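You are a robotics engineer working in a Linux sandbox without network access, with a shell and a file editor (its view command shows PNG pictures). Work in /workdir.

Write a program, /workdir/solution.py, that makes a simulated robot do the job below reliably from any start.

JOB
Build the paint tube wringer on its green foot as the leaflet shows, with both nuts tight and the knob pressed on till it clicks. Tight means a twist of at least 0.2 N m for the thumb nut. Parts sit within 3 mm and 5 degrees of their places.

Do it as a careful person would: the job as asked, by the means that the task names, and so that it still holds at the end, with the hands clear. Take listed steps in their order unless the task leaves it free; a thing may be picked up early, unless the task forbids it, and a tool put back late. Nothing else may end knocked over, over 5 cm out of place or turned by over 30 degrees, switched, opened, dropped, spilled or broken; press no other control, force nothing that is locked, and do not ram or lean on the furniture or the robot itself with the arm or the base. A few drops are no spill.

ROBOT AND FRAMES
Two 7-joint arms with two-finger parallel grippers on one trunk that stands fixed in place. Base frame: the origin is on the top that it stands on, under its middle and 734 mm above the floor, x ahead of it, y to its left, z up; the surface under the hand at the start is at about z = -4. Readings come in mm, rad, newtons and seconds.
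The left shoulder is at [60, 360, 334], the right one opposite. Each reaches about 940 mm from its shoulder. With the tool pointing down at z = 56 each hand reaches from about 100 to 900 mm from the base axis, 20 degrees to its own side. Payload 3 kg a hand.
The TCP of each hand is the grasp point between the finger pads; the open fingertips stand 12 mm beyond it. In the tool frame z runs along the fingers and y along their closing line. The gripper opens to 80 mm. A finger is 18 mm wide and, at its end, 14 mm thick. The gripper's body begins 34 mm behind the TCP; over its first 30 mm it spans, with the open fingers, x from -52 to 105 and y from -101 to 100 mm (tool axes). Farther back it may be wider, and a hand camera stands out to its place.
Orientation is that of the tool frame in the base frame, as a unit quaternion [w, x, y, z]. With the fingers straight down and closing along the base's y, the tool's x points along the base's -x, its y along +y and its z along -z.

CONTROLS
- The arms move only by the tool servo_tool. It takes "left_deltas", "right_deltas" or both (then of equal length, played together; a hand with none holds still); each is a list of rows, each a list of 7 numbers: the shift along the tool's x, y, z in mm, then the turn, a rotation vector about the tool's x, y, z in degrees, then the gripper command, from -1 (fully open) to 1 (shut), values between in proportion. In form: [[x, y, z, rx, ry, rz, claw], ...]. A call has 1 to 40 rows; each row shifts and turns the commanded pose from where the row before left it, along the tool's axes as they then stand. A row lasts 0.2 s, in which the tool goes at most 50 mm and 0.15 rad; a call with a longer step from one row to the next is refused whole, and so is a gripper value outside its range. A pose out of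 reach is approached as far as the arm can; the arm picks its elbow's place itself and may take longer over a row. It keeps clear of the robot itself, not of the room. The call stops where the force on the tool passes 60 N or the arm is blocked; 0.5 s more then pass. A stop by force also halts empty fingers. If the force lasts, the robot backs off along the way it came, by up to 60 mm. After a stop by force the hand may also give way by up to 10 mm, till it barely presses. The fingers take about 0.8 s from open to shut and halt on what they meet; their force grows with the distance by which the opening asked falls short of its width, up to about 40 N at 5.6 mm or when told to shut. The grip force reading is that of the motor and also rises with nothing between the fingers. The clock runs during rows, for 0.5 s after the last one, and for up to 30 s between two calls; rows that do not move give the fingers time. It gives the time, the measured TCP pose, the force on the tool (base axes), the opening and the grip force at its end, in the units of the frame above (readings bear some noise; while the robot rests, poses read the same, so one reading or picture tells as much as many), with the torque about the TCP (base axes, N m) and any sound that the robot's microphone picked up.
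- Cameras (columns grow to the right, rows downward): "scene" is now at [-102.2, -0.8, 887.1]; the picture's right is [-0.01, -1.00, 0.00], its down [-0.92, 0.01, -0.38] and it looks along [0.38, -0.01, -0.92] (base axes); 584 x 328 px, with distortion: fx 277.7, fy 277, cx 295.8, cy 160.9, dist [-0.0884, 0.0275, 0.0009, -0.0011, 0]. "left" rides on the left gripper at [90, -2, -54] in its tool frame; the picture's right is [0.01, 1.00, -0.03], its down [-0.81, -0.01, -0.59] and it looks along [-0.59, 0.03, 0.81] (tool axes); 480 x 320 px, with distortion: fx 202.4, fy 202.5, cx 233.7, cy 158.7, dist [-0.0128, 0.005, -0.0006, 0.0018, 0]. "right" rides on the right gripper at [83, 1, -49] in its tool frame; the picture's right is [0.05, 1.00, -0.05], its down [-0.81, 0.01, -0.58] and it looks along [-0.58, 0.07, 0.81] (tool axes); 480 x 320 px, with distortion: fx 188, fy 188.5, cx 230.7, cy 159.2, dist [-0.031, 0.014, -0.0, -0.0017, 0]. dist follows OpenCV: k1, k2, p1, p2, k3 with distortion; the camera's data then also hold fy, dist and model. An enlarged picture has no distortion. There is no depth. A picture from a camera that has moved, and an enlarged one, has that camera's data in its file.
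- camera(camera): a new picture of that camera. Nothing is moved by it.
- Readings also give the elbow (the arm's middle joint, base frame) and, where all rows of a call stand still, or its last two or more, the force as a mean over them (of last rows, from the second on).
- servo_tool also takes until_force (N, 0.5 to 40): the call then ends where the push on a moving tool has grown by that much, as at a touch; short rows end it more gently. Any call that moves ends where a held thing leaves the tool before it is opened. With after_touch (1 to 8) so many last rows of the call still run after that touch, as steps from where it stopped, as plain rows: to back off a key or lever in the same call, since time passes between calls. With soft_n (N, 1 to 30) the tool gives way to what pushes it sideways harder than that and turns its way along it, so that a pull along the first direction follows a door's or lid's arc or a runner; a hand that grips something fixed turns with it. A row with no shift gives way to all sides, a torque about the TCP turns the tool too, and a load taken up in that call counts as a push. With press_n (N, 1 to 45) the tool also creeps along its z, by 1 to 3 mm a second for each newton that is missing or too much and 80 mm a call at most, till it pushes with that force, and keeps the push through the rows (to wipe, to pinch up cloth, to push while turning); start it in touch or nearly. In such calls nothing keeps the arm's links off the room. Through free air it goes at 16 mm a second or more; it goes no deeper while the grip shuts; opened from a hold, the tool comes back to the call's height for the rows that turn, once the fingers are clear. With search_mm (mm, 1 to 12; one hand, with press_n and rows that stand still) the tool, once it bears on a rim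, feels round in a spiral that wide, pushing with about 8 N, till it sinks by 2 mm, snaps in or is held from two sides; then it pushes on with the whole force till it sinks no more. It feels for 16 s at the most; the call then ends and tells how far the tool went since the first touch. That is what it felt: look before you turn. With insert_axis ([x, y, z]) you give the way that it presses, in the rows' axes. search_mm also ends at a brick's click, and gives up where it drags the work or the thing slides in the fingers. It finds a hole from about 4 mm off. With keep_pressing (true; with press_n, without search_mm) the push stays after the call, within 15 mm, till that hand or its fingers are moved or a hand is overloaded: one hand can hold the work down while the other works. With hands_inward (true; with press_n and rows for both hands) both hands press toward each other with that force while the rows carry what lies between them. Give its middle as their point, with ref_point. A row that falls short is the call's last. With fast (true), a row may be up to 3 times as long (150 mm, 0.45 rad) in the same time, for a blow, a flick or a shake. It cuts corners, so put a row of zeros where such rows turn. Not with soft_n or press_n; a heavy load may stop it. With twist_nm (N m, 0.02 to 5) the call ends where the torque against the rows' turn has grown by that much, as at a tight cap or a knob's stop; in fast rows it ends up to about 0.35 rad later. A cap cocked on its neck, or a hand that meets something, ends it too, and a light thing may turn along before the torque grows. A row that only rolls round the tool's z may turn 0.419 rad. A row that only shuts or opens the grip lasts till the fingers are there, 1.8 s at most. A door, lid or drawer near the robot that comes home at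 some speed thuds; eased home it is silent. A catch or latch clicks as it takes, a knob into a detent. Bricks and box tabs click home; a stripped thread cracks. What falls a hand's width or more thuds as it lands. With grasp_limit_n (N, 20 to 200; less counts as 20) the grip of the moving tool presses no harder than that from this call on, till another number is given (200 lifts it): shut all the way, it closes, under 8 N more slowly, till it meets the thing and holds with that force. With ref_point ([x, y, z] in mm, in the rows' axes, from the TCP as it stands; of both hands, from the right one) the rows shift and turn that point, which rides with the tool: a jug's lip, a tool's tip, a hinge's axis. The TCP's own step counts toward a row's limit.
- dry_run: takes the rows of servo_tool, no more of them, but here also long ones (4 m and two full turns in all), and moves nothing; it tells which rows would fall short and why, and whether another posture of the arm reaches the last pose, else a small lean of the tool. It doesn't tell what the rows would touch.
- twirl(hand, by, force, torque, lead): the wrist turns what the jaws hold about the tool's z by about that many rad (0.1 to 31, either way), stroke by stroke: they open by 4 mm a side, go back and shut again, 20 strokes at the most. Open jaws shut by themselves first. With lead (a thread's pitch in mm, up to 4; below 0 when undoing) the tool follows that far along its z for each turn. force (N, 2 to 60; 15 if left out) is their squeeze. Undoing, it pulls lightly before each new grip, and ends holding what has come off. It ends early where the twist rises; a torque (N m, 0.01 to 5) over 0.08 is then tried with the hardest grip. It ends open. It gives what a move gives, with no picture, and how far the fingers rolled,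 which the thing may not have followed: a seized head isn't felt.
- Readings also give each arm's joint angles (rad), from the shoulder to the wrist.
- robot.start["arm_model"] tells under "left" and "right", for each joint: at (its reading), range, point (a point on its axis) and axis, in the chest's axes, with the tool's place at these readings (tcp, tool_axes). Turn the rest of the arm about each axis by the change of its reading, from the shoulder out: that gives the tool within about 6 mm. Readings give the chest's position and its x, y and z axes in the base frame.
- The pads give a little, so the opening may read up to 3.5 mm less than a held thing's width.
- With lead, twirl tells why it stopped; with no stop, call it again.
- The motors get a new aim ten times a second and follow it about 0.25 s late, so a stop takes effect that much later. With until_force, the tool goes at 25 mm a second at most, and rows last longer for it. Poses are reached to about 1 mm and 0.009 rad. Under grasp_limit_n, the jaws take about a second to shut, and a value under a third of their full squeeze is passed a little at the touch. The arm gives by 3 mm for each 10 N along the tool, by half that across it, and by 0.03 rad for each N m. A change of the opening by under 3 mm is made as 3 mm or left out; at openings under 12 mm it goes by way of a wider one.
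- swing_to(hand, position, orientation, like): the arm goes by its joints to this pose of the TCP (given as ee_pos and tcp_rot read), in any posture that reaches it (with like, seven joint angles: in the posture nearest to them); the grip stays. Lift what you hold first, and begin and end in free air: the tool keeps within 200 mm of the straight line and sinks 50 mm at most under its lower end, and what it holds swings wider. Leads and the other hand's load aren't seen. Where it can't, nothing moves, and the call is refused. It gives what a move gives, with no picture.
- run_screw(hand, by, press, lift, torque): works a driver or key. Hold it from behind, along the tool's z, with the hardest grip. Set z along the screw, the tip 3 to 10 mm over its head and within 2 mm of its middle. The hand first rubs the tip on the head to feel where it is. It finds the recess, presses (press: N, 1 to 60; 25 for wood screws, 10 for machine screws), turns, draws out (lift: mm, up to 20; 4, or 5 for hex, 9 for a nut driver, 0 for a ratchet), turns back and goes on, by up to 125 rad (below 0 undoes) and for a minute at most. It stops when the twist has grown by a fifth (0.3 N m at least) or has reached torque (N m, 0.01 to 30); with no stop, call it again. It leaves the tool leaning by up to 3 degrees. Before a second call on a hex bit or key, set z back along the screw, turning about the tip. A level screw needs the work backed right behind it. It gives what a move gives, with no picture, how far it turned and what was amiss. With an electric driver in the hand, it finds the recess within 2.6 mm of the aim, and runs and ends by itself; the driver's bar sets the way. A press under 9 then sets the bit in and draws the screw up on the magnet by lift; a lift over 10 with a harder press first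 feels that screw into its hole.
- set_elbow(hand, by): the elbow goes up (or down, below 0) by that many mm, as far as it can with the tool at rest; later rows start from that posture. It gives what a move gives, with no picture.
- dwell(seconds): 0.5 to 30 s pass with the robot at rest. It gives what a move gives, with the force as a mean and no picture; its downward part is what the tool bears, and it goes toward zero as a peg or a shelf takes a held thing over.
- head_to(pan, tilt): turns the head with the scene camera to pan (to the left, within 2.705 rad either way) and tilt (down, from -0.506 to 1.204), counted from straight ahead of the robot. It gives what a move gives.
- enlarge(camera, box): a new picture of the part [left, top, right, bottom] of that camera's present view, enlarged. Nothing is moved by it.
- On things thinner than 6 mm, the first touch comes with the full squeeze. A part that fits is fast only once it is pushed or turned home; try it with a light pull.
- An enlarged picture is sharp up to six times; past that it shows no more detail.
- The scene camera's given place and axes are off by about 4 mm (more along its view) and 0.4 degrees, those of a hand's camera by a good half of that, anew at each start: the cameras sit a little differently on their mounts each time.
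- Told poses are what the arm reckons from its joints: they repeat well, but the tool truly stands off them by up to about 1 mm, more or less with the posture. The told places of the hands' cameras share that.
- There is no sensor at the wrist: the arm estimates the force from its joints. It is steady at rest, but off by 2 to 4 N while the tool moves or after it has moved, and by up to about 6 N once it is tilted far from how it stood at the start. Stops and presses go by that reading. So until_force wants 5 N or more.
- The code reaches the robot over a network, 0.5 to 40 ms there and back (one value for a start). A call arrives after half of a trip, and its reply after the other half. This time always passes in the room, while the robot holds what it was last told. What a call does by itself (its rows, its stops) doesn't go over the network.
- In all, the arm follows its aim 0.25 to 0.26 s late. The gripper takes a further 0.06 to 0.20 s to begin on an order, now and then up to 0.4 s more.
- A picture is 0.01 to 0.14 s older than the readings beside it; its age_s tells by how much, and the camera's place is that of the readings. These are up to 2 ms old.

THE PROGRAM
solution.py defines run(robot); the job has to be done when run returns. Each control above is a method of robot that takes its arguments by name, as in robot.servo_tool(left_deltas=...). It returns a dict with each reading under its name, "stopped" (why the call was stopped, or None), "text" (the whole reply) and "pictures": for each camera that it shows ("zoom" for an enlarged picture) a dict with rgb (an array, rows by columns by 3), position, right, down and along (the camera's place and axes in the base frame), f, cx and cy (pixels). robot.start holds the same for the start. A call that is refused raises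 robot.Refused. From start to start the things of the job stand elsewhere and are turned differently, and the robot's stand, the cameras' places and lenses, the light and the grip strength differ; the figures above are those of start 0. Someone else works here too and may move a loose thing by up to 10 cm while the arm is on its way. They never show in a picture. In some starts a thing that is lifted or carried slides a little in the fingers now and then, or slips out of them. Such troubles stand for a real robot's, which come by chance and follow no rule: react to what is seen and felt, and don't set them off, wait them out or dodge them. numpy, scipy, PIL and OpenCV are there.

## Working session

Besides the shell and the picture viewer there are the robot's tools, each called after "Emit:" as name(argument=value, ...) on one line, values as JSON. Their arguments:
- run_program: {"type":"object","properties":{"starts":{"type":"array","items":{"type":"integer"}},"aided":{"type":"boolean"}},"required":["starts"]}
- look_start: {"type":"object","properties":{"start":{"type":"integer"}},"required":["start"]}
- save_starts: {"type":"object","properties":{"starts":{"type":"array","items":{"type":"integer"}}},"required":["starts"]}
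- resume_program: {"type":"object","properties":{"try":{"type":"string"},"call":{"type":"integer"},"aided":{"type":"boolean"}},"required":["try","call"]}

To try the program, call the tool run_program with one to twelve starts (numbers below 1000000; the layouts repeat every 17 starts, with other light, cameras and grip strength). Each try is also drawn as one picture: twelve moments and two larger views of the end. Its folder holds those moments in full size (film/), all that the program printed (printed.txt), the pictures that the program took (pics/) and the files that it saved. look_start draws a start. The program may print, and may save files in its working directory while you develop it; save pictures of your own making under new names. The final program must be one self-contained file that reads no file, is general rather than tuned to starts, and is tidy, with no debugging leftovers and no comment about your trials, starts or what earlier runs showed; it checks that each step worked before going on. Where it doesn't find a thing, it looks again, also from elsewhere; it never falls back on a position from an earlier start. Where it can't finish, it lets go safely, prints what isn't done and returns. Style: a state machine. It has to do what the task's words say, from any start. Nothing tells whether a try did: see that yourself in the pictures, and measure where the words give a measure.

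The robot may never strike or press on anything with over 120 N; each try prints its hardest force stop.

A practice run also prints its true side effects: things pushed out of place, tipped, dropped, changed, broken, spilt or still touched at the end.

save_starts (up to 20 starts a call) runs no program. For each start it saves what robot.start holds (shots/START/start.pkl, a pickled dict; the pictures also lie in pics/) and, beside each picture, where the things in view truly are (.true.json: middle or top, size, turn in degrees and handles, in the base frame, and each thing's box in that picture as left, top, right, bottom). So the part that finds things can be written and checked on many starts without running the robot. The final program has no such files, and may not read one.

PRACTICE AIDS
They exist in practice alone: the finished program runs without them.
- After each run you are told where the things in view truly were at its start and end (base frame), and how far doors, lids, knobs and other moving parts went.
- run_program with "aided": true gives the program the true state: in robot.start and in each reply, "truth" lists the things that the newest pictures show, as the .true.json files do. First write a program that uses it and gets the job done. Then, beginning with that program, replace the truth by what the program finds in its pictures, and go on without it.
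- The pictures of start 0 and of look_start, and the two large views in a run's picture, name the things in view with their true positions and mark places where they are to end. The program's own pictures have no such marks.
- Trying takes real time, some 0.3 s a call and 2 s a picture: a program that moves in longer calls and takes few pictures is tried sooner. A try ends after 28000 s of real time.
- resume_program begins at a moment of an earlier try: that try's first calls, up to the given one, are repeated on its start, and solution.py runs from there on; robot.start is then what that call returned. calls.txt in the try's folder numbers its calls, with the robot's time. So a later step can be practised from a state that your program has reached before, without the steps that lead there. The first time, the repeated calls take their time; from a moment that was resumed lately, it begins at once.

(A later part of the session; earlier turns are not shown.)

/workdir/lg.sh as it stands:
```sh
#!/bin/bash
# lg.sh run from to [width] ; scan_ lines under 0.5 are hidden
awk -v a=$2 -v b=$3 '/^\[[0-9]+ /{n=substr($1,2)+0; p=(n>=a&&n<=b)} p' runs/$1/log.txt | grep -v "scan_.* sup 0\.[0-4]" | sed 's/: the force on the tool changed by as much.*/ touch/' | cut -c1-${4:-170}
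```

```bash
cd /workdir; sed -n 381,730p src/k_job.py
```

```text
        if self.jaws_hold():
            hand.feel_in(-self.room.way(self.seat), 10, 5 if self.misses else 3)
        print('   felt', self.short_of_target(), hand.force, hand.clicked)  # DEV
        for speed in (8, 16):
            if not hand.clicked and self.short_of_target() < 12 and self.jaws_hold():
                hand.move(hand.pose)
                self.advance(-16, speed, 40)
        if not hand.clicked:
            self.miss("did not click home")
        self.is_fast = True
        hand.move(hand.pose)
        self.release()
        return self.check

    def check(self):
        """Sees that the thing sits in its place, from other sides too if it doesn't seem to."""
        thing, goal, sightings = self.thing, self.room.goal(self.seat), []
        self.back_out()
        thing.pose = goal
        for _ in itertools.chain([self.hand], itertools.islice(self.vantages(goal[:3, 3], 200, (50, 36)), 4)):
            score, pose = self.see_seated(self.seat.travel * self.room.scale if sightings else 10)
            sightings.append((score, pose))
            if score > LEAST_SUPPORT and thing.is_near(pose, 2.8, 4.5):
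                if self.is_fast or thing.kind not in (NUT, KNOB):
                    return self.accept
                break
        thing.support, thing.pose = best_of(sightings)
        return self.reject

    def accept(self):
        self.thing.seat, self.failed = self.seat, None
        self.hitches = self.shifts = 0
        for hand in self.room.hands:
            hand.barred = []
        return self.choose

    def reject(self):
        """The thing counts as loose again, or as missing."""
        self.thing.way, self.thing.failed_grasps = self.room.way(self.seat), []
        if self.thing.support < LEAST_SUPPORT:
            self.lose(self.thing)
        raise Hitch(f"the {self.seat.name} is not fast in its place")

    # ---- states that end the job or deal with a hitch

    def recover(self):
        """Draws the hand back into the open and tells where to take the job up again."""
        self.back_out()
        self.hand.rest()
        if self.failed == self.measure_foot:
            return self.seek_foot
        if self.failed in (self.prepare, self.seek_foot, self.true_up_head, self.tighten, self.check):
            return self.failed
        if self.failed == self.reject and self.thing in self.room.loose(NUT):
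            return self.tighten
        if self.failed == self.reject and self.roller_under_thing() and not self.roller_shifted:
            return self.shift_roller
        if self.grip is None:
            return self.choose
        if self.jaws_hold():
            return self.carry
        self.grip = None
        self.hand.set_jaws(self.plan.grasp.width)
        if self.failed in (self.lower, self.start_nut, self.press_knob):
            return self.check
        self.lose(self.thing)
        return self.survey

    def finish(self):
        self.park_both()
        print("The wringer is built.")

    def give_up(self):
        for step in (self.back_out, self.put_aside, self.put_straight_down, self.park_both):
            with contextlib.suppress(Hitch, self.robot.Refused):
                step()
        print("Not done:", ", ".join(seat.name for seat in self.room.open_seats()) or "parking the arms")

    # ---- planning steps

    def mounting(self, seat):
        return functools.partial(Planner.mounting, seat=seat)

    def setting_down(self, thing):
        spots = free_spots(self.room, thing, self.head.told[:3, 3])
        return functools.partial(Planner.setting_down, spots=spots[:3 + int(self.hitches / 2)])

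    def least_gap(self):
        """How close to things a planned hand may come; closer once the easier ways have failed."""
        return 1.5 if self.hitches < 3 else 0.4

    def plan_mounting(self, room, things, seat, enough=0.0):
        return best_plan(room, things, self.mounting(seat), self.least_gap(), enough)

    def adopt_detour(self, room, things, seat, direct):
        """Adopts a plan to put one of the things on a free spot, if that is clearly easier than the direct plan."""
        if (direct and direct.cost < EASY) or self.shifts >= MOST_SHIFTS:
            return False
        for thing in things:
            onward = self.setting_down(thing)
            first = best_plan(self.room, [thing], onward, self.least_gap())
            if first and direct:
                after, moved = room.with_moved(thing, first.onward.pose @ first.grasp.after)
                second = self.plan_mounting(after, [moved], seat, first.cost)
                if not second or max(first.cost, second.cost) + 5 > direct.cost:
                    continue
            if first:
                self.adopt(first, None, onward)
                return True
        return False

    def in_the_way_of(self, thing):
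        """The thing's neighbours, the nearest first, if it could be picked without them."""
        near = [other for other in self.room.loose() if 0 < distance(other.pose, thing.pose) < 130]
        bare = copy.copy(self.room)
        bare.things = [other for other in bare.things if other not in near]
        if near and best_plan(bare, [thing], self.setting_down(thing), self.least_gap(), math.inf):
            return sorted(near, key=lambda other: distance(other.pose, thing.pose))
        return []

    def adopt(self, plan, seat, onward):
        self.plan, self.thing, self.seat, self.onward = plan, plan.thing, seat, onward

    # ---- seeing steps

    def vantages(self, place, *how):
        """Takes each hand in turn to different sides from which to look at the place, the easiest first."""
        found = [(hand, reach) for hand in self.room.hands for reach in Planner(self.room, hand).lookouts(place, *how)]
        done, failures = [], 0
        for hand, reach in sorted(found, key=lambda pair: pair[0].burden + pair[1].cost):
            side = unit((reach.pose @ hand.mount)[:2, 3] - place[:2])
            if failures < 4 and all(side @ other < 0.3 for by, other in done if by is hand):
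                self.take_turn(hand)
                try:
                    self.go_to(reach)
                except Hitch:
                    failures += 1
                    continue
                hand.set_jaws(WIDE_OPEN)
                done.append((hand, side))
                yield hand

    def look_at(self, thing, margin, points=None):
        view = self.hand.look(thing.corners() if points is None else points, margin)
        return view.behind(self.room.blockers(view.eye, thing))

    def sees(self, thing):
        camera = self.hand.camera
        eye = camera.told[:3, 3]
        return all(map(camera.covers, thing.corners())) and in_sight(
            eye, thing.corners(), self.room.blockers(eye, thing) + self.hand.in_view()).mean() > 0.7

    def look_round(self, thing):
        """Brings the scene near the thing up to date; gives the view of the thing, or None if it is gone."""
        room, views = self.room, {}
        for other in room.loose():
            if other is thing or (distance(other.pose, thing.pose) < 110 + other.radius and self.sees(other)):
                views[other] = relocate(room, other, self.hand.look)
                if not views[other]:
                    self.lose(other)
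                    room.decoys += other.solids() if other.support < GOOD_SUPPORT else []
        self.scan_around(thing.place, 170)
        return views[thing] if thing in room.things else None

    def scan_around(self, place, radius):
        overview = Overview(self.room, self.hand.look())
        overview.leave_out(self.hand.in_view())
        overview.keep_within(place, radius)
        scan(self.room, self.hand.look, overview)
        return overview.view

    def lose(self, thing):
        self.room.things.remove(thing)
        self.last_seen = thing.place

    def jaws_hold(self):
        return self.hand.width > 0.4 * self.plan.grasp.width

    def feel_hold(self):
        if not self.jaws_hold():
            raise Hitch(f"the {self.thing.kind.name} slipped out of the fingers", weight=0.5)

    def measure_grip(self):
        """Sees how the thing sits in the fingers. If that can't be made out, the grip is taken to be as it was."""
        hand, thing = self.hand, self.thing
        thing.pose = hand.pose @ self.grip
        self.feel_hold()
        view = self.look_at(thing, 12)
        score, pose = locate_held(thing, hand.pose, view)
        note('held', Thing(thing.kind, pose, thing.scale), [view], hand.width - self.plan.grasp.width, thing.pose)  # DEV
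        if score > 0.8 * LEAST_SUPPORT:
            thing.pose, self.grip = pose, inverse(hand.pose) @ pose

    def see_seated(self, span):
        """The best sighting of the thing in its seat, or up to that far out of it, or the wrong way round."""
        thing, way, error = self.thing, self.room.way(self.seat), self.foot_error()
        view = self.look_at(thing, 15, np.vstack([thing.corners(), thing.corners() + span * way]))
        seated, doubt = error @ self.room.goal(self.seat), doubts(0.4 + 2 * np.abs(way), 1)
        seeds = [nudged(seated, out * way) @ turn(flip * X) for out in np.arange(0, span, 2) for flip in (0, math.pi)]
        seeds = slide(thing.shape, seeds, view, 1, normal=view.pose[:3, 2], count=5)
        score, pose = best_fit(thing.shape, seeds, [view], doubt, reach=2.0)
        score, pose = best_of([best_fit(thing.shape, [seated], [view], doubt, reach=2.0), (score - 0.08, pose)])
        note('check', Thing(thing.kind, pose, thing.scale), [view], old=seated)  # DEV
        return score, inverse(error) @ pose

    def foot_error(self):
        """The shift and turn by which this hand, from where it is, sees the seat's mouth off its known place."""
        room, foot = self.room, self.room.foot
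        mouth = nudged(room.goal(self.seat), self.seat.travel * room.scale * room.way(self.seat))
        views = [self.look_at(foot, 5), self.look_at(foot, 35, [room.goal(self.seat)[:3, 3], mouth[:3, 3]])]
        score, seen = best_fit(foot.shape, [foot.pose], views, doubts(1.0, 0.2), 2.0)
        if score < FAIR_SUPPORT:
            seeds = [nudged(foot.pose, step) for step in itertools.product((-2, 2), repeat=3)]
            other_score, other = best_fit(foot.shape, seeds, views, doubts(1.0, 0.2), 2.0)
            score, seen = best_of([(score, seen), (other_score - 0.2, other)])
        note('foot', Thing(FOOT, seen, foot.scale), views, score, foot.pose)  # DEV
        if score < LEAST_SUPPORT:
            return np.eye(4)
        step = apply(seen @ inverse(foot.pose), mouth[:3, 3]) - mouth[:3, 3]
        return nudged(mouth, step, turn_between(foot.pose, seen) * Z) @ inverse(mouth)

    def roller_under_thing(self):
        """The roller on whose end the thing rests, on the posts and short of its seat, or None."""
        room, goal = self.room, self.room.goal(self.seat)
        if self.seat.may_slide and self.thing in room.things and self.thing.is_near(nudged(goal, 9 * Z), 7, 10):
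            rollers = [thing for thing in room.things if thing.seat and thing.kind.is_round]
            return max(rollers, key=lambda roller: roller.place[2], default=None)
        return None

    def outward(self):
        return unit((self.room.goal(self.seat)[:3, 3] - self.room.foot.place) * (1, 1, 0))

    def short_of_target(self):
        return ((self.hand.pose @ self.grip)[:3, 3] - self.target[:3, 3]) @ self.room.way(self.seat)

    # ---- moving steps

    def move(self, pose, speed, **options):
        if not self.hand.move(pose, speed, **options):
            raise Hitch("the hand was stopped on its way")

    def miss(self, how):
        self.misses += 1
        raise Hitch(f"the {self.seat.name} {how}")

    def advance(self, short, speed, force):
        """Moves the held thing till it is that far short of its target, or meets that force."""
        step = (short - self.short_of_target()) * self.room.way(self.seat)
        self.hand.move(nudged(self.hand.aim, step), speed, until_force=force)
        print('   advanced', round(self.short_of_target(), 1), self.hand.force)  # DEV

    def work_down(self, short):
        """Advances the held thing, with a second try if it catches; tells whether it came that far."""
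        self.advance(short - 0.7, 15, 12)
        if self.short_of_target() > short + 3 and self.jaws_hold():
            if self.seat.may_slide or self.short_of_target() > 26:
                self.straighten()
            else:
                self.hand.feel_in(-Z, 7)
            self.advance(short - 0.7, 15, 12)
        return self.short_of_target() < short + 3

    def straighten(self):
        """Eases the held thing back a little and brings it in line with its target again."""
        way = self.room.way(self.seat)
        self.hand.move(nudged(self.hand.aim, 5 * way), 25)
        self.measure_grip()
        self.hand.move(nudged(self.target, self.short_of_target() * way) @ inverse(self.grip), 10, until_force=12)

    def release(self):
        self.thing.pose, self.grip = self.hand.pose @ self.grip, None
        self.hand.set_jaws(self.plan.grasp.width + JAW_PLAY)
        self.way_back = nudged(self.hand.aim, self.reach.way_out)

    def back_out(self):
        pose, self.way_back = self.way_back, None
        if pose is not None and not self.hand.move(pose, 70):
            self.move(pose, 40)

    def put_aside(self):
        if self.grip is not None:
            self.seat, self.onward = None, self.setting_down(self.thing)
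            self.carry()
            self.set_down()

    def put_straight_down(self):
        hand, start = self.hand, self.hand.aim
        if self.grip is not None and self.jaws_hold():
            height = self.thing.bottom(hand.pose @ self.grip) - self.room.table
            hand.move(nudged(start, -height * Z), 25, until_force=8)
            hand.set_jaws(hand.width + JAW_PLAY)
            hand.move(start, 50)
        self.grip = None

    def bring_best_hand(self, thing, find_reach, *details):
        """Takes the hand that has the easiest reach to the thing to the start of it; gives both."""
        ways = [(hand, find_reach(Planner(self.room, hand, thing), *details)) for hand in self.room.hands]
        ways = [(hand, reach) for hand, reach in ways if reach]
        if not ways:
            raise Hitch(f"no hand has room over the {thing.kind.name}", weight=2)
        hand, reach = min(ways, key=lambda way: way[1].cost + way[0].burden + 2 * (way[0] is not self.hand))
        self.take_turn(hand)
        self.go_to(reach)
        return hand, reach

    def go_to(self, reach):
        hand = self.hand
        if distance(hand.pose, reach.start) < 15 and angle_between(hand.pose, reach.start) < 10 * DEG:
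            self.move(reach.start, 70)
        else:
            self.travel(hand, reach.posture, reach.start)

    def take_turn(self, hand):
        """Makes this the working hand, with the other one out of its way."""
        self.park(self.room.other(hand))
        self.hand = hand

    def park(self, hand):
        if np.abs(hand.posture - hand.parked).max() > 0.2:
            self.travel(hand, hand.parked)

    def park_both(self):
        self.park(self.hand)
        self.park(self.room.other(self.hand))

    def travel(self, hand, posture, pose=None):
        grip = self.grip if hand is self.hand else None
        route = Planner(self.room, hand, None if grip is None else self.thing).route(posture, grip)
        if route is None:
            hand.barred += [] if pose is None else [posture]
            raise Hitch("there is no free way for the arm")
        for stop in route:
            arrived = hand.swing(stop, pose if stop is route[-1] else None)
            if grip is not None:
                self.thing.pose = hand.pose @ grip
                self.feel_hold()
            if not arrived:
                hand.barred += [] if pose is None and stop is route[-1] else [stop]
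                raise Hitch("the arm did not go the planned way")


def run(robot):
    job = Job(robot)
    job.run(job.prepare)
```

```bash
cd /workdir; cat src/f_robot.py
```

```text
# ---------------------------------------------------------------------------------------- the robot

WIDE_OPEN = 80.0
LIGHT_GRIP, FULL_GRIP = 20, 200     # limits of the squeeze, N
THREAD_PITCH, NUT_TORQUE, LEAST_TORQUE = 1.0, 0.35, 0.25    # mm, N m, N m
PARKED = np.array([-0.7, -0.8, 0, 2.5, 0, 1.44, -0.5])


def told_pose(picture):
    return frame(np.transpose([picture["right"], picture["down"], picture["along"]]), picture["position"])


class Camera:
    """Takes enlarged pictures. `error` leads from the camera's told pose to its true one."""

    def __init__(self, robot, name, picture):
        self.robot, self.name = robot, name
        self.told, self.error = told_pose(picture), np.eye(4)
        self.size = np.array(np.shape(picture["rgb"])[1::-1], float)
        self.lens = np.array([[picture["f"], 0, picture["cx"]],
                              [0, picture.get("fy", picture["f"]), picture["cy"]], [0, 0, 1]], float)
        self.distortion = np.array(picture.get("dist", np.zeros(5)), float)

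    def pixels(self, points):
        local = apply(inverse(self.told @ self.error), points)
        local[:, 2] = np.maximum(local[:, 2], 0.4 * np.hypot(local[:, 0], local[:, 1]) + 1)
        return cv2.projectPoints(local, np.zeros(3), np.zeros(3), self.lens, self.distortion)[0][:, 0]

    def covers(self, point):
        pixel = self.pixels([point])[0]
        return bool(((pixel > 8) & (pixel < self.size - 8)).all())

    def look(self, points=None, margin=0.0):
        """A view of the points with that margin round them, or of all that the camera sees."""
        middle, half = self.size / 2, self.size / 2
        if points is not None:
            around = np.reshape(points, (-1, 1, 3)) + margin * np.vstack([np.eye(3), -np.eye(3)]) @ self.told[:3, :3].T
            pixels = np.clip(self.pixels(around.reshape(-1, 3)), 0, self.size)
            half = half * max(1 / 6, *np.ptp(pixels, axis=0) / self.size)
            middle = np.clip((pixels.min(0) + pixels.max(0)) / 2, half, self.size - half)
        corners = np.clip([middle - half, middle + half], 0, self.size)
        picture = self.robot.enlarge(camera=self.name, box=corners.ravel().tolist())["pictures"]["zoom"]
        return View(picture, self.told @ self.error @ inverse(self.told) @ told_pose(picture))


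class Hand:
    """One arm with its gripper and camera, and its latest readings."""

    def __init__(self, robot, name):
        start = robot.start
        self.robot, self.name, self.side = robot, name, 1 if name == "left" else -1
        chest = frame(np.transpose(start["chest axes"]), start["chest position"])
        self.arm = Arm(start["arm_model"][name], chest, self.side)
        self.camera = Camera(robot, name, start["pictures"][name])
        self.mount = inverse(self.pose_in(start)) @ self.camera.told
        self.body = gripper_solids(self.mount)
        self.claw, self.parked = -1.0, PARKED
        self.handicap = 0.0     # the cost of working with this hand if its camera sees badly
        self.barred = []        # postures that the arm would not take
        self.clicked = False    # a click has been heard
        self.read(start)
        self.aim = self.pose

    def pose_in(self, reply):
        w, x, y, z = reply[f"{self.name}_tcp_rot"]
        return frame(Rotation.from_quat([x, y, z, w]).as_matrix(), reply[f"{self.name}_ee_pos"])

    def read(self, reply):
        self.pose = self.pose_in(reply)
        self.posture = np.array(reply[f"{self.name}_joint angles"], float)
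        self.force = np.array(reply[f"{self.name}_wrist_force"], float)
        self.width = float(reply[f"{self.name}_width"])
        self.camera.told = self.pose @ self.mount
        self.clicked |= bool(re.search(r"^heard.*(snap|click)", reply.get("text", ""), re.MULTILINE))
        return reply

    @property
    def burden(self):
        """The added cost of working with this hand."""
        return self.handicap + len(self.barred)

    def solids(self, posture, berth=0.0):
        tool = self.arm.tool(posture[None])[0]
        return ([Ball(*ball) for ball in self.arm.balls(posture[None])[0] + (0, 0, 0, berth)]
                + [solid.moved(tool) for solid in finger_solids(self.width) + self.body])

    @functools.lru_cache(maxsize=None)
    def skin(self, width, spacing):
        """Points on the fingers and points on the rest of the gripper, in the tool frame."""
        return (np.vstack([solid.skin(0.7 * spacing) for solid in finger_solids(width)]),
                np.vstack([solid.skin(spacing) for solid in self.body]))

    def servo(self, rows, **options):
        rows = [[*map(float, row), self.claw] for row in rows]
        return self.read(self.robot.servo_tool(**{f"{self.name}_deltas": rows}, **options))

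    def move(self, target, speed=100.0, **options):
        """Moves the tool straight to the target; tells whether it came there without a stop."""
        step = target[:3, 3] - self.aim[:3, 3]
        rotation = turn_between(self.aim, target) @ self.aim[:3, :3]
        count = math.ceil(5 * max(np.linalg.norm(step), 200 * np.linalg.norm(rotation)) / speed)
        count = min(max(count, 1), 40)
        reply = self.servo([[*step @ (self.aim @ turn(rotation * k / count))[:3, :3] / count,
                             *rotation / DEG / count] for k in range(count)], **options)
        arrived = not reply["stopped"] and distance(self.pose, target) < 5
        held_back = not reply["stopped"] and np.linalg.norm(self.force) > 14
        self.aim = target if arrived or held_back else self.pose
        return arrived

    def swing(self, posture, pose=None, halvings=3):
        """Goes by the joints to the posture, in shorter steps if need be; tells whether it came there."""
        pose = self.arm.tool(posture[None])[0] if pose is None else pose
        x, y, z, w = Rotation.from_matrix(pose[:3, :3]).as_quat().tolist()
        try:
            reply = self.read(self.robot.swing_to(hand=self.name, position=pose[:3, 3].tolist(),
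                                                  orientation=[w, x, y, z], like=posture.tolist()))
        except self.robot.Refused:
            print('   from', self.posture, 'to', posture, pose[:3, 3].round())  # DEV
            return (halvings > 0 and self.swing((self.posture + posture) / 2, None, halvings - 1)
                    and self.swing(posture, pose, halvings - 1))
        arrived = not reply["stopped"] and distance(self.pose, pose) < 5
        self.aim = pose if arrived else self.pose
        return arrived

    def feel_in(self, direction, force, width=3):
        """Feels that widely for the hole with what the hand holds, and pushes that on with that force."""
        axis = (direction @ self.pose[:3, :3]).tolist()
        self.servo(np.zeros((2, 6)), press_n=force, search_mm=width, insert_axis=axis)
        self.aim = self.pose

    def twirl(self, angle, squeeze):
        """Screws the nut between the jaws on, or off; tells why that stopped, if it did."""
        reply = self.read(self.robot.twirl(hand=self.name, by=angle, lead=math.copysign(THREAD_PITCH, angle),
                                           force=squeeze, torque=NUT_TORQUE))
        self.aim = self.pose
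        print('   twirl', [l for l in reply['text'].split('\n') if 'roll' in l], self.width)  # DEV
        return reply["stopped"]

    def set_jaws(self, width, force=FULL_GRIP):
        self.claw = float(np.clip(1 - 2 * width / WIDE_OPEN, -1, 1))
        return self.servo(np.zeros((3, 6)), grasp_limit_n=force)

    def rest(self):
        return self.read(self.robot.dwell(seconds=0.5))

    def in_view(self):
        """The parts of the gripper that stand before its camera."""
        return [solid.moved(self.pose) for solid in finger_solids(self.width) + self.body[:1]]

    def look(self, points=None, margin=0.0):
        return self.camera.look(points, margin).behind(self.in_view())

    def calibrate(self):
        """Finds the camera's error from where it sees the open fingers; tells whether that worked."""
        pads = pads_shape(WIDE_OPEN)
        views = [self.camera.look(apply(self.pose, (0, side * (WIDE_OPEN / 2 + 5), 3)), 22) for side in (-1, 1)]
        along = self.camera.told[:3, 2]
        seeds = [nudged(self.pose, depth * along) for depth in np.linspace(-9, 9, 7)]
        seeds = [seed for view in views for seed in slide(pads, seeds, view, 9, normal=along, count=7)]
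        score, seen = best_fit(pads, seeds, views, doubts(3, 0.15), reach=2.0)
        print('   pads', round(score, 2), views[0].rgb.mean().round())  # DEV
        if score < 0.65:
            return False
        self.camera.error = inverse(self.mount) @ inverse(seen) @ self.camera.told @ self.camera.error
        self.body = gripper_solids(self.mount @ self.camera.error)
        self.skin.cache_clear()
        return True
```

```bash
cd /workdir; sed -n 79,90p runs/045_start121/calls.txt | cut -c1-420; echo; sed -n 533,546p runs/045_start126/calls.txt | cut -c1-320; for f in runs/0{3[0-9],4[0-9]}_start*/log.txt; do awk -v f=$f '/^\[/{s=$3} /passed its limit/{match($0,/at [0-9]+ N/); print f, s, $2, substr($0,RSTART,RLENGTH)}' $f; done 2>/dev/null
```

```text
79 117.0 s swing_to
80 118.8 s swing_to
81 120.6 s swing_to
82 120.6 s enlarge
83 121.9 s servo_tool
84 124.0 s servo_tool
85 124.5 s servo_tool
86 126.0 s servo_tool
87 126.0 s enlarge
88 158.2 s swing_to
89 159.7 s servo_tool
90 159.8 s enlarge

533 927.6 s dwell
534 927.6 s enlarge
535 927.6 s enlarge
536 927.7 s enlarge
537 928.9 s servo_tool
538 935.6 s servo_tool
539 940.7 s servo_tool
540 941.4 s servo_tool
541 944.2 s servo_tool
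542 945.0 s servo_tool
543 946.7 s servo_tool
544 948.4 s servo_tool
545 948.4 s enlarge
546 948.5 s enlarge
runs/030_start19/log.txt lower servo_tool at 73 N
runs/036_start35/log.txt approach swing_to at 88 N
runs/036_start35/log.txt approach swing_to at 63 N
runs/036_start40/log.txt tighten twirl at 78 N
runs/039_start107/log.txt start_nut servo_tool at 86 N
runs/042_start71/log.txt lower servo_tool at 158 N
runs/042_start71/log.txt lower servo_tool at 87 N
runs/042_start80/log.txt carry swing_to at 62 N
runs/042_start82/log.txt approach swing_to at 60 N
runs/042_start84/log.txt shift_roller swing_to at 82 N
runs/044_start71/log.txt set_down servo_tool at 60 N
runs/045_start121/log.txt set_down servo_tool at 60 N
runs/045_start126/log.txt press_knob servo_tool at 70 N
```

```bash
cd /workdir; cat src/i_plan.py
```

```text
# ---------------------------------------------------------------------------------------- planning

JAW_PLAY = 10.0     # by this the open jaws are wider than the part
PAD_MIDDLE = 2.85   # beyond the TCP
HOVER = 22.0        # a part is lined up this far from the posts or the shaft
TWIRL_HEIGHT = 11.0  # of the TCP over a seated nut's middle: the pads reach the nut all the way down its thread
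NUT_OPENING = 38.0
AMPLE = 24.0        # the gap that a swinging arm keeps
LEANS = np.array([0, -15, 15, -21, -26, -31, 30, 38, 44, 49, 54]) * DEG
GRAZING_LEAN = -18 * DEG    # past this, the hand's camera hardly sees the top of what it holds
GRIPPER_BALLS = np.vstack([balls((0, -75, -68), (0, 75, -68), 42, 4), [(92, 0, -65, 30)]])
JOINT_LEVERS = np.array([450, 450, 300, 400, 200, 220, 100])


@dataclass
class Reach:
    """A way to a pose of the tool: by the joints to `start`, in `posture`, and straight on from there."""
    pose: np.ndarray
    start: np.ndarray
    posture: np.ndarray
    cost: float

    @property
    def way_out(self):
        return self.start[:3, 3] - self.pose[:3, 3]


@dataclass
class Grasp:
    """A way to take a thing: its pose in the tool frame before and after the jaws shut, and their openings."""
    before: np.ndarray
    after: np.ndarray
    opening: float
    width: float
    cost: float


@dataclass
class Plan:
    """How a hand comes to a thing, takes it and brings it on."""
    hand: Hand
    thing: Thing
    grasp: Grasp
    reach: Reach
    onward: Reach
    cost: float


def lean_of(tool):
    return math.acos(np.clip(-tool[2, 2], -1, 1))


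def grasps(thing, table):
    """The ways to take the thing as it lies. A thin one may be taken askew, for the jaws turn it straight."""
    kind, axes, half = thing.kind, thing.pose[:3, :3].T, thing.half
    upright = 2 if kind.is_round else int(np.abs(axes[:, 2]).argmax())
    up = axes[upright] * np.sign(axes[upright, 2])
    if not kind.is_round:
        closings = [(float(half[k] < 20), axes[k], half[k]) for k in range(3) if k != upright and half[k] < 33]
    elif up[2] > 0.7:
        closings = [(0.0, math.cos(a) * axes[0] + math.sin(a) * axes[1], half[0]) for a in np.arange(6) * 30 * DEG]
    else:
        level = unit(np.cross(axes[2], Z))
        upright, up = 0, np.cross(level, axes[2])
        closings = [(4 * abs(a), math.cos(a) * level + math.sin(a) * up, half[0]) for a in (0, -15 * DEG, 15 * DEG)]
    middle = apply(thing.pose, (0, 0, kind.grip_z * thing.scale))
    top = half[upright] - (middle - thing.place) @ up
    room_below = thing.bottom(thing.pose) - table
    floor = top - 2 * half[upright] + 1.8 - (kind.overhang if room_below > 14 else min(room_below, 0))
    for (cost, closing, across), sign, lean in itertools.product(closings, (1, -1), LEANS):
        ahead = unit(np.cross(up, sign * closing))
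        tip = 8.8 * (math.cos(lean) + 0.8 * abs(math.sin(lean))) + (across + 19) * abs(closing @ up)
        square = frame(np.transpose([ahead, sign * closing, np.cross(ahead, sign * closing)]),
                       middle + up * max(0.0, top - kind.grip_depth * thing.scale, floor + tip))
        leeway = min(0.45 * (half @ np.abs(axes @ ahead) if not kind.is_round else half[2 - upright]), 9)
        lean_cost = 2.5 * abs(lean) + 1.5 * (lean < GRAZING_LEAN)
        skews = np.array([0, 20, -20, 40, -40]) * DEG if across < 8 else [0]
        for aside, skew in itertools.product((0, leeway, -leeway), skews):
            before, after = (inverse(square @ shift(x=aside) @ turn(angle * Z) @ turn(lean * Y) @ shift(z=-PAD_MIDDLE))
                             @ thing.pose for angle in (skew, 0))
            yield Grasp(before, after, (2 * across + 18 * abs(math.sin(skew)) + JAW_PLAY) / math.cos(skew), 2 * across,
                        cost + lean_cost + 3 * abs(aside) / half.max() + 6 * abs(skew))


class Planner:
    """Finds postures and paths for one hand and the thing that it deals with, while the other hand is parked."""

    def __init__(self, room, hand, thing=None, least_gap=0.3):
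        self.room, self.hand, self.arm, self.thing, self.least_gap = room, hand, hand.arm, thing, least_gap
        self.solids = room.solids(thing) + room.other(hand).solids(room.other(hand).parked, 26)

    def tool_gap(self, poses, opening):
        """The gripper's least gap at these poses. Its fingers may come close to the table, its body may not."""
        fingers, body = self.hand.skin(round(opening), 6)
        points = np.array([apply(pose, np.vstack([fingers, body])) for pose in poses])
        heights = points[..., 2] - self.room.table
        over_table = -1.0 if heights.min() < -1 else 0.4 * heights[:, len(fingers):].min()
        return over_table if over_table < 0 else min(over_table, gaps(points, self.solids, far=25).min())

    def arm_gaps(self, postures):
        """For each posture, the arm's gaps to the scene, the table, itself and the postures that it would not take."""
        links = self.arm.balls(postures)
        outer, inner = links[:, 7:], links[:, :10]
        body = np.concatenate([links[:, 15:], moved_balls(self.arm.tool(postures), GRIPPER_BALLS)], 1)
        apart = np.linalg.norm(body[:, :, None, :3] - inner[:, None, :, :3], axis=3)
        unlike = np.abs(postures[:, None] - np.reshape(self.hand.barred, (-1, 7))).max(2).min(1, initial=1)
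        return np.column_stack([gaps(outer[..., :3], self.solids, outer[..., 3]),
                                (outer[..., 2] - outer[..., 3]).min(1) - self.room.table - 10,
                                (apart - body[:, :, None, 3] - inner[:, None, :, 3]).min((1, 2)), 200 * unlike - 40])

    def posture(self, pose, like=None, pull=0.02):
        """The best free posture for the pose and its cost, or None and infinity."""
        postures = self.arm.postures(pose)
        if not len(postures):
            return None, math.inf
        like = self.hand.posture if like is None else like
        across = max(0.0, -self.hand.side * pose[1, 3] / 250)
        costs = self.arm.strain(postures) + pull * ((postures - like) ** 2).sum(1) + across ** 2
        best = np.argsort(costs)[:24]
        room = self.arm_gaps(postures[best]).min(1)
        costs = np.where(room > 8, costs[best] + (40 - room) / 20, math.inf)
        return (postures[best[costs.argmin()]], costs.min()) if costs.min() < math.inf else (None, math.inf)

    def reach(self, pose, way, least, opening):
        """How to come to the pose straight from at least that far along `way`, or None."""
        gap = self.tool_gap([pose], opening)
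        posture, cost = self.posture(pose) if gap >= self.least_gap else (None, math.inf)
        if posture is None:
            return None
        length = next((least + more for more in range(0, 121, 15)
                       if self.tool_gap([nudged(pose, (least + more) * way)], opening) > 20 - more / 8), None)
        if length is None:
            return None
        gap = min(gap, self.tool_gap([nudged(pose, step * way) for step in np.arange(8, length, 10)], opening))
        start = nudged(pose, length * way)
        first, _ = self.posture(start, posture, 3.0)
        if gap < self.least_gap or first is None or np.abs(first - posture).max() > 0.9:
            return None
        return Reach(pose, start, first, cost + max(0, 10 - gap) ** 2 / 20)

    def picking(self, grasp):
        """How to come to that grasp and lift the thing, or None."""
        thing = self.thing
        pose = thing.pose @ inverse(grasp.before)
        lift, length = (Z, 65) if thing.way is None else (thing.way, STUD_TOP + HOVER)
        for way in (-pose[:3, 2], lift) if lean_of(pose) > 8 * DEG and thing.way is None else (lift,):
            reach = self.reach(pose, way, length, grasp.opening)
            if not reach:
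                continue
            steps = np.vstack([0 * lift, np.linspace(5 * lift, reach.way_out, 14)])
            lifted = gaps(thing.skin(thing.pose, 5) + steps[:, None], self.solids)
            if lifted.min() > min(lifted[0] - 0.7, self.least_gap):
                beside = [solid for solid in self.room.clutter if solid.gap(thing.place * (1, 1, 0)) > 0]
                gap = gaps(apply(pose, np.vstack(self.hand.skin(round(grasp.opening), 6))), beside, far=6)
                reach.cost += (6 - gap) ** 2 / 14
                return reach
        return None

    def holding(self):
        """The best way to put the open jaws round the thing where it lies, or None."""
        found = []
        for grasp in grasps(self.thing, self.room.table):
            reach = self.reach(self.thing.pose @ inverse(grasp.before), Z, 65, grasp.opening)
            if reach:
                reach.cost += grasp.cost
                found.append(reach)
        return min(found, key=lambda reach: reach.cost, default=None)

    def mounting(self, grip, width, seat):
        """The best way to bring the thing, held with that grip, to the seat, or None.

        No finger may end up behind the thing, and the gripper's body has to stay higher than the boards.
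        """
        way, scale, best = self.room.way(seat), self.room.scale, None
        poses = [self.room.goal(seat) @ symmetry @ inverse(grip) for symmetry in seat.kind.symmetries]
        for pose in sorted((pose for pose in poses if abs(pose[:3, 1] @ way) < 0.4), key=lean_of):
            if lean_of(pose) > 100 * DEG or (best and best.cost < 2.5 * lean_of(pose)):
                break
            height = apply(pose, self.hand.skin(0, 6)[1])[:, 2].min() - self.room.table
            for short in np.arange(max(20 - height, 0), seat.may_slide * scale + 1, 3):
                end = nudged(pose, short * way)
                if short + 3 > seat.may_slide * scale or self.tool_gap([end], width + JAW_PLAY) > 3:
                    reach = self.reach(end, way, seat.travel * scale + HOVER - short, width + JAW_PLAY)
                    if reach:
                        reach.cost += 2.5 * lean_of(pose) + short / 40
                        best = reach if not best or reach.cost < best.cost else best
                        break
        return best

    def twirling(self, seat):
        """The best way to stand upright over a nut with room to roll to and fro, or None."""
        place = self.room.goal(seat)[:3, 3] + TWIRL_HEIGHT * Z
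        poses = [shift(*place) @ turn(yaw * DEG * Z) @ turn(math.pi * X) for yaw in range(0, 360, 20)]
        found = [reach for reach in (self.reach(pose, Z, 40, NUT_OPENING) for pose in poses) if reach]
        for reach in found:
            rolled = [reach.pose @ turn(angle * DEG * Z) for angle in (-50, -25, 25, 50)]
            reach.cost += max(0.0, 15 - self.tool_gap(rolled, NUT_OPENING)) / 2
        return min(found, key=lambda reach: reach.cost, default=None)

    def setting_down(self, grip, width, spots):
        """The best way to put the thing on one of the spots, as near to its usual side up as can be, or None.

        If it has to lie on its side, its top is to face the open, for the next grasp comes from there.
        """
        thing = self.thing
        for rank, up in enumerate(thing.kind.ups):
            rising = min(((grip @ symmetry)[:3, :3] @ up for symmetry in thing.kind.symmetries), key=lambda v: v[2])
            lean, hinge = math.acos(np.clip(-rising[2], -1, 1)), unit(np.cross(Z, rising))
            lies_flat = thing.half @ np.abs(up) == thing.half.min()
            for tilt in np.array([0, 14, 35][:2 + lies_flat]) * DEG:
                leaning = turn(math.pi * X) @ turn(max(lean - tilt, 0) * hinge)
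                leaning = nudged(leaning, (self.room.table - thing.bottom(leaning @ grip)) * Z)
                poses = [nudged(leaning, (x, y, 0), yaw * DEG * Z)
                         for x, y in spots for yaw in range(0, 360, 45) if lean - tilt < 60 * DEG]
                found = [reach for reach in (self.reach(pose, Z, 65, width + JAW_PLAY) for pose in poses) if reach]
                for reach in found if rank else []:
                    beyond_top = apply(reach.pose @ grip, 130 * thing.kind.ups[0]) + 10 * Z
                    reach.cost += 4 - gaps(beyond_top, self.room.tall(), far=120) / 30
                if found:
                    least = min(reach.cost for reach in found)
                    best = next(reach for reach in found if reach.cost < least + 1)
                    best.cost += 25 * rank + 3 * tilt
                    return best
        return None

    def slide_out(self):
        """The step by which the thing can be slid farthest into the open, or None."""
        room, thing = self.room, self.thing
        skin = thing.skin(thing.pose, 5)
        solids = self.solids + [solid for solid in room.clutter if gaps(skin, [solid]) > 0]
        steps = [length * np.array([math.cos(a), math.sin(a), 0])
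                 for length in (30, 60, 100) for a in np.arange(24) * 15 * DEG]
        steps.sort(key=lambda step: 0.1 * np.linalg.norm(step) - gaps(thing.place + step, room.tall(), far=120))
        least = min(gaps(skin, solids) - 1, 1)
        return next((step for step in steps
                     if gaps(skin + np.linspace(0 * step, step, 12)[:, None], solids).min() > least), None)

    def dragging(self, step):
        """The best way to put the shut fingers on the thing so that they can slide it by that step, or None."""
        thing, found = self.thing, []
        skin, fingers = thing.skin(thing.pose, 3), self.hand.skin(0, 6)[0]
        lengthwise = thing.pose[:3, thing.half.argmax()] * (thing.half.max() - 10)
        for along, lean, yaw in itertools.product((0, -0.7, 0.7), (0, 25, -25, -37, 45, 57), range(0, 360, 30)):
            spot = thing.place + along * lengthwise
            spot[2] = skin[np.linalg.norm((skin - spot)[:, :2], axis=1) < 10, 2].max()
            turned = turn(yaw * DEG * Z) @ turn(math.pi * X) @ turn(lean * DEG * Y)
            tips = apply(turned, fingers)
            pose = nudged(turned, spot - tips[tips[:, 2] < tips[:, 2].min() + 0.1].mean(0))
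            reach, *later = (self.reach(nudged(pose, share * step), -pose[:3, 2], 50, 0) for share in (0, 0.5, 1))
            if reach and all(other and np.abs(other.posture - reach.posture).max() < 1 for other in later):
                reach.cost += 2.5 * abs(lean) * DEG + 3 * abs(along)
                found.append(reach)
        return min(found, key=lambda reach: reach.cost, default=None)

    def lookouts(self, target, away, slants=(36, 20)):
        """Reaches that point the camera at the target from that far and that many degrees off the vertical."""
        found, fixed = [], self.room.stand + self.room.backdrop
        margin = 0.6 * max(gaps(target, fixed, far=33), 0)
        for slant, yaw in itertools.product(slants, range(0, 360, 30)):
            camera = shift(*target) @ turn(yaw * DEG * Z) @ turn((slant - 180) * DEG * X) @ shift(z=-away)
            pose = camera @ inverse(self.hand.mount)
            posture, cost = self.posture(pose, pull=0.1)
            if (posture is not None and min(self.tool_gap([pose], width) for width in (self.hand.width, WIDE_OPEN)) > 20
                    and in_sight(camera[:3, 3], target[None], fixed, margin)[0]):
                found.append(Reach(pose, pose, posture, cost + slants.index(slant)))
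        return sorted(found, key=lambda reach: reach.cost)

    def route(self, goal, grip=None):
        """Postures to swing through to reach the goal posture, or None. `grip` is the held thing's pose.

        Each kind of gap has to be ample, but near an end at which it is not.
        """
        others = [solid for solid in self.solids if solid not in self.room.stand]
        skin = np.vstack([*self.hand.skin(round(self.hand.width), 14),
                          *([] if grip is None else [self.thing.skin(grip, 8)])])

        def clearances(postures):
            tools = self.arm.tool(postures)
            points = np.einsum("nij,kj->nki", tools[:, :3, :3], skin) + tools[:, None, :3, 3]
            return np.column_stack([gaps(points, self.room.stand), gaps(points, others),
                                    points[..., 2].min(1) - self.room.table - 30,
                                    self.arm_gaps(postures) + 10]), tools[:, :3, 3]

        ends = np.array([self.hand.posture, goal])
        end_gaps, end_places = clearances(ends)
        least = end_gaps - np.clip(end_gaps - 10, 2, 6)

        def is_free(a, b):
            postures = np.linspace(a, b, 3 + math.ceil(np.abs(b - a) @ JOINT_LEVERS / 25))
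            for some in (postures[2::5], postures):
                found, places = clearances(some)
                gone = np.linalg.norm(places[:, None] - end_places, axis=2, keepdims=True)
                if (found < (least + 0.08 * gone).min(1, initial=AMPLE)).any():
                    return False
            return True

        nodes, checked = list(ends), {}
        for batch in self.waypoints(ends):
            nodes += itertools.islice((node for node in batch if is_free(node, node)), 16)
            while True:
                lengths = np.linalg.norm(np.array(nodes)[:, None] - nodes, axis=2) + 0.3
                for pair in (pair for pair, free in checked.items() if not free):
                    lengths[pair] = lengths[pair[::-1]] = 0
                total, before = dijkstra(lengths, indices=1, return_predecessors=True)
                if np.isinf(total[0]):
                    break
                path = [0]
                while path[-1] != 1:
                    path.append(before[path[-1]])
                for pair in zip(path, path[1:]):
                    if pair not in checked:
                        checked[pair] = is_free(nodes[pair[0]], nodes[pair[1]])
                    if not checked[pair]:
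                        break
                else:
                    return [stop for a, b in zip(path, path[1:]) for stop in self.stages(nodes[a], nodes[b])]
        return None

    def waypoints(self, ends):
        """Batches of postures ever higher over the way between two postures, then beside its ends, then anywhere."""
        def moved(postures, steps):
            found = [self.posture(nudged(pose, step), like, 1.0)[0]
                     for like, pose, step in zip(postures, self.arm.tool(postures), steps)]
            return [posture for posture in found if posture is not None]

        yield []
        between = np.linspace(*ends, 5)
        heights = self.arm.tool(between)[:, 2, 3] - self.room.table
        for height in (110, 180, 260, 360, 480):
            yield moved(between, np.outer(height - heights, Z))
        for far in (50, 120):
            steps = [far * np.array([math.cos(a), math.sin(a), 0.5]) for a in np.arange(8) * 45 * DEG]
            yield [posture for step in steps for posture in moved(ends, [step, step])]
        yield [np.array([swivel, *PARKED[1:]]) for swivel in (-0.7, 0.0, 0.7)]
        chance, (low, high) = np.random.default_rng(len(self.hand.barred)), self.arm.limits.T
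        for spread in (0.2, 0.3, 0.4, 0.6, 0.8):
            mixed = ends[0] + chance.choice([0, 0.5, 1], (300, 1)) * (ends[1] - ends[0])
            yield np.clip(chance.normal(mixed, spread), low + 0.1, high - 0.1)

    def stages(self, a, b):
        """Splits a swing so that the tool goes nearly straight in each stage."""
        first, middle, last = self.arm.tool(np.linspace(a, b, 3))[:, :3, 3]
        bulge = middle - (first + last) / 2
        if np.linalg.norm(bulge) < 80 and bulge[2] > -30 and np.abs(b - a).max() < 2.5:
            return [b]
        return self.stages(a, (a + b) / 2) + self.stages((a + b) / 2, b)


def free_spots(room, thing, eye):
    """Places near the foot where the table is seen to be bare, the best for the thing first."""
    grid = room.grid(330, 30)
    grid = grid[in_sight(eye, grid, room.blockers(eye), 10)]
    tall = gaps(grid[:, None] + 10 * Z, room.tall(), far=110)
    any_gap = gaps(grid[:, None] + 10 * Z, room.solids() + room.clutter, far=thing.radius + 45) - thing.radius
    costs = np.linalg.norm(grid - thing.place, axis=1) / 12 - tall - 2 * any_gap
    spots = []
    for k in np.argsort(costs):
        if any_gap[k] > 15 and all(np.linalg.norm(grid[k, :2] - spot) > 100 for spot in spots):
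            spots.append(grid[k, :2])
    return spots


def best_plan(room, things, onward, least_gap, enough=0.0):
    """The best way to pick one of the things so that `onward(planner, grip, width)` finds a way on, or None."""
    options = []
    for thing, hand in itertools.product(things, room.hands):
        planner = Planner(room, hand, thing, least_gap)
        for grasp in grasps(thing, room.table):
            pose = thing.pose @ inverse(grasp.before)
            failures = sum(1 + 4 * (angle_between(pose, failed) < 25 * DEG)
                           for by, failed in thing.failed_grasps if by is hand)
            options.append((grasp.cost + hand.burden + failures, grasp, planner))
    best, ways_on = None, {}
    for cost, grasp, planner in sorted(options, key=lambda option: option[0]):
        if best and best.cost < max(enough, cost + min(8, *(way.cost for way in ways_on.values() if way)) + 0.5):
            break
        turned = grasp.after[:3, 2] if planner.thing.kind.is_round else grasp.after[:3, :3].ravel()
        key = (planner.hand, *np.round(10 * turned), *grasp.after[:3, 3].round())
        reach = planner.picking(grasp) if ways_on.get(key, True) else None
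        if reach and key not in ways_on:
            ways_on[key] = onward(planner, grasp.after, grasp.width)
        if reach and ways_on[key]:
            total = cost + reach.cost + ways_on[key].cost
            if not best or total < best.cost:
                best = Plan(planner.hand, planner.thing, grasp, reach, ways_on[key], total)
    return best
```

```bash
cd /workdir; ./lg.sh 045_start121 60 135 200; grep -n -B8 -A6 'passed its limit' runs/044_start71/log.txt | cut -c1-200
```

```text
[66 143s] choose
[66 178s] approach ASIDE top block [ 197. -456.   -1.] right cost 6.2 lean 30
[69 193s] inspect
   023 part top block d [-0.4 -0.4  1.3] [-0.9 -0.5 -0.1] sup 0.86/156 0.759
[71 196s] grasp
   024 near top block d [-0.1 -0.2 -2.2] [-0.1 -0.3  0.1] sup 0.66/150 
[77 206s] carry
   025 held top block d [0.4 0.7 1.2] [ 0.8  0.8 -0.1] sup 0.92/110 -0.049
[81 220s] set_down
   026 held top block d [-0.  -0.1 -0.5] [-0.1  0.4 -0.2] sup 0.90/111 -0.049
   STOP servo_tool stopped in row 1 (right hand): the force on the tool passed its limit at 60 N (the readings are from after the stop); the commanded pose is now the measured one
   027 part top block d [1.6 2.5 0.2] [-0.1  0.1 -0.3] sup 0.91/150 0.883
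[87 232s] choose
[87 320s] approach right brass saddle [ 269. -284.    3.] right cost 7.6 lean 30
[89 336s] inspect
   028 part spacer block d [-0.2  8.2  0.7] [ 0.4 -0.8 -0.6] sup 0.91/191 0.909
   029 part brass saddle d [-0.   0.6  0.5] [-0.3  0.4  0.6] sup 0.71/148 0.668
   030 part thumb nut d [-1.4  2.8 -1.6] [-0.   0.3 -0.7] sup 0.96/71 0.955
   031 part brass saddle d [-0.2  0.4  1. ] [0.2 0.2 0.2] sup 0.90/186 0.865
[94 345s] grasp
   032 near brass saddle d [-0.1 -0.   0.5] [-0.4 -0.5 -0.6] sup 0.80/160 
[100 356s] carry
   033 held brass saddle d [-0.  -0.2 -0. ] [ 0.2 -0.1 -0.1] sup 0.82/130 0.107
[103 366s] align
   034 held brass saddle d [-0.3  0.3  0.4] [-0.  -0.5 -0.2] sup 0.90/116 0.107
   035 foot foot d [ 0.  -0.9  0.5] [-0.2 -0.1 -0.2] sup 0.84/433 0.87/152 0.849
[108 372s] lower
   advanced -0.0 [-0.8 -0.3 -1.7]
   advanced -0.3 [-0.1  2.8 -1.6]
   036 held brass saddle d [ 0.3 -0.1 -0.1] [ 0.  -0.   0.3] sup 0.95/91 0.107
   lowered [ 0.6  0.9 -0.5] [0.2 0.1 0.2] [-0.1  2.8 -1.6]
[113 389s] check
   037 foot foot d [ 0.2 -0.7  0.3] [-0.2 -0.1 -0.2] sup 0.84/518 0.92/247 0.858
   038 check brass saddle d [0.5 0.2 1.5] [0.  0.1 0.1] sup 0.80/118 
[117 392s] accept
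[117 392s] choose
[117 422s] approach ASIDE brass saddle [ 180. -292.    4.] left cost 6.2 lean 15
[122 436s] inspect
   039 part brass saddle d [-0.4 -0.3  0.5] [-0.3  0.5  0.3] sup 0.96/168 0.948
[124 439s] grasp
   040 near brass saddle d [-0.   0.   0.3] [ 0.3 -0.2 -0.2] sup 0.92/167 
Hitch: the fingers did not come round the brass saddle.
[127 442s] recover
[129 444s] choose
[129 518s] approach left brass saddle [ 180. -293.    4.] right cost 13.1 lean 49
[135 537s] inspect
   041 part brass saddle d [ 0.6 -0.6 -1.3] [-0.4  0.2 -0.1] sup 0.83/185 0.773
268-   091 held knob d [ 0.3 -0.3  0.3] [0.1 0.  0.1] sup 0.75/165 -0.302
269-Hitch: the knob has to be taken anew.
270-[1445 2391s] recover
271-[1446 2393s] carry
272-   092 held knob d [ 0.1 -0.  -0.1] [0.1 0.  0.1] sup 0.77/165 -0.302
273-[1452 2412s] set_down
274-   093 held knob d [-0.2 -0.3  0.4] [-0.1 -0.1 -0.1] sup 0.87/165 -0.302
275-   STOP servo_tool stopped in row 7 (right hand): the force on the tool changed by as much as was asked; the commanded pose now lies on the row's line, as far along as the tool got
276:   STOP servo_tool stopped in row 1 (right hand): the force on the tool passed its limit at 60 N (the readings are from after the stop); the commanded pose is now the measured one
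277-   094 part knob d [ 0.2 -0.3 -1.3] [ 1.   1.  -0.2] sup 0.79/177 0.766
278-[1458 2419s] choose
279-[1458 2429s] approach knob [ 250. -138.   16.] right cost 11.4 lean 16
280-[1460 2435s] inspect
281-   095 part knob d [ 0.1 -0.1 -0. ] [-0.2 -0.1  0. ] sup 0.81/180 0.767
282-   096 scan_black knob [ 303.6 -250.7   17.3] [-179.7    0.     0.2] sup 0.20/81 [0.13 0.  ]
```

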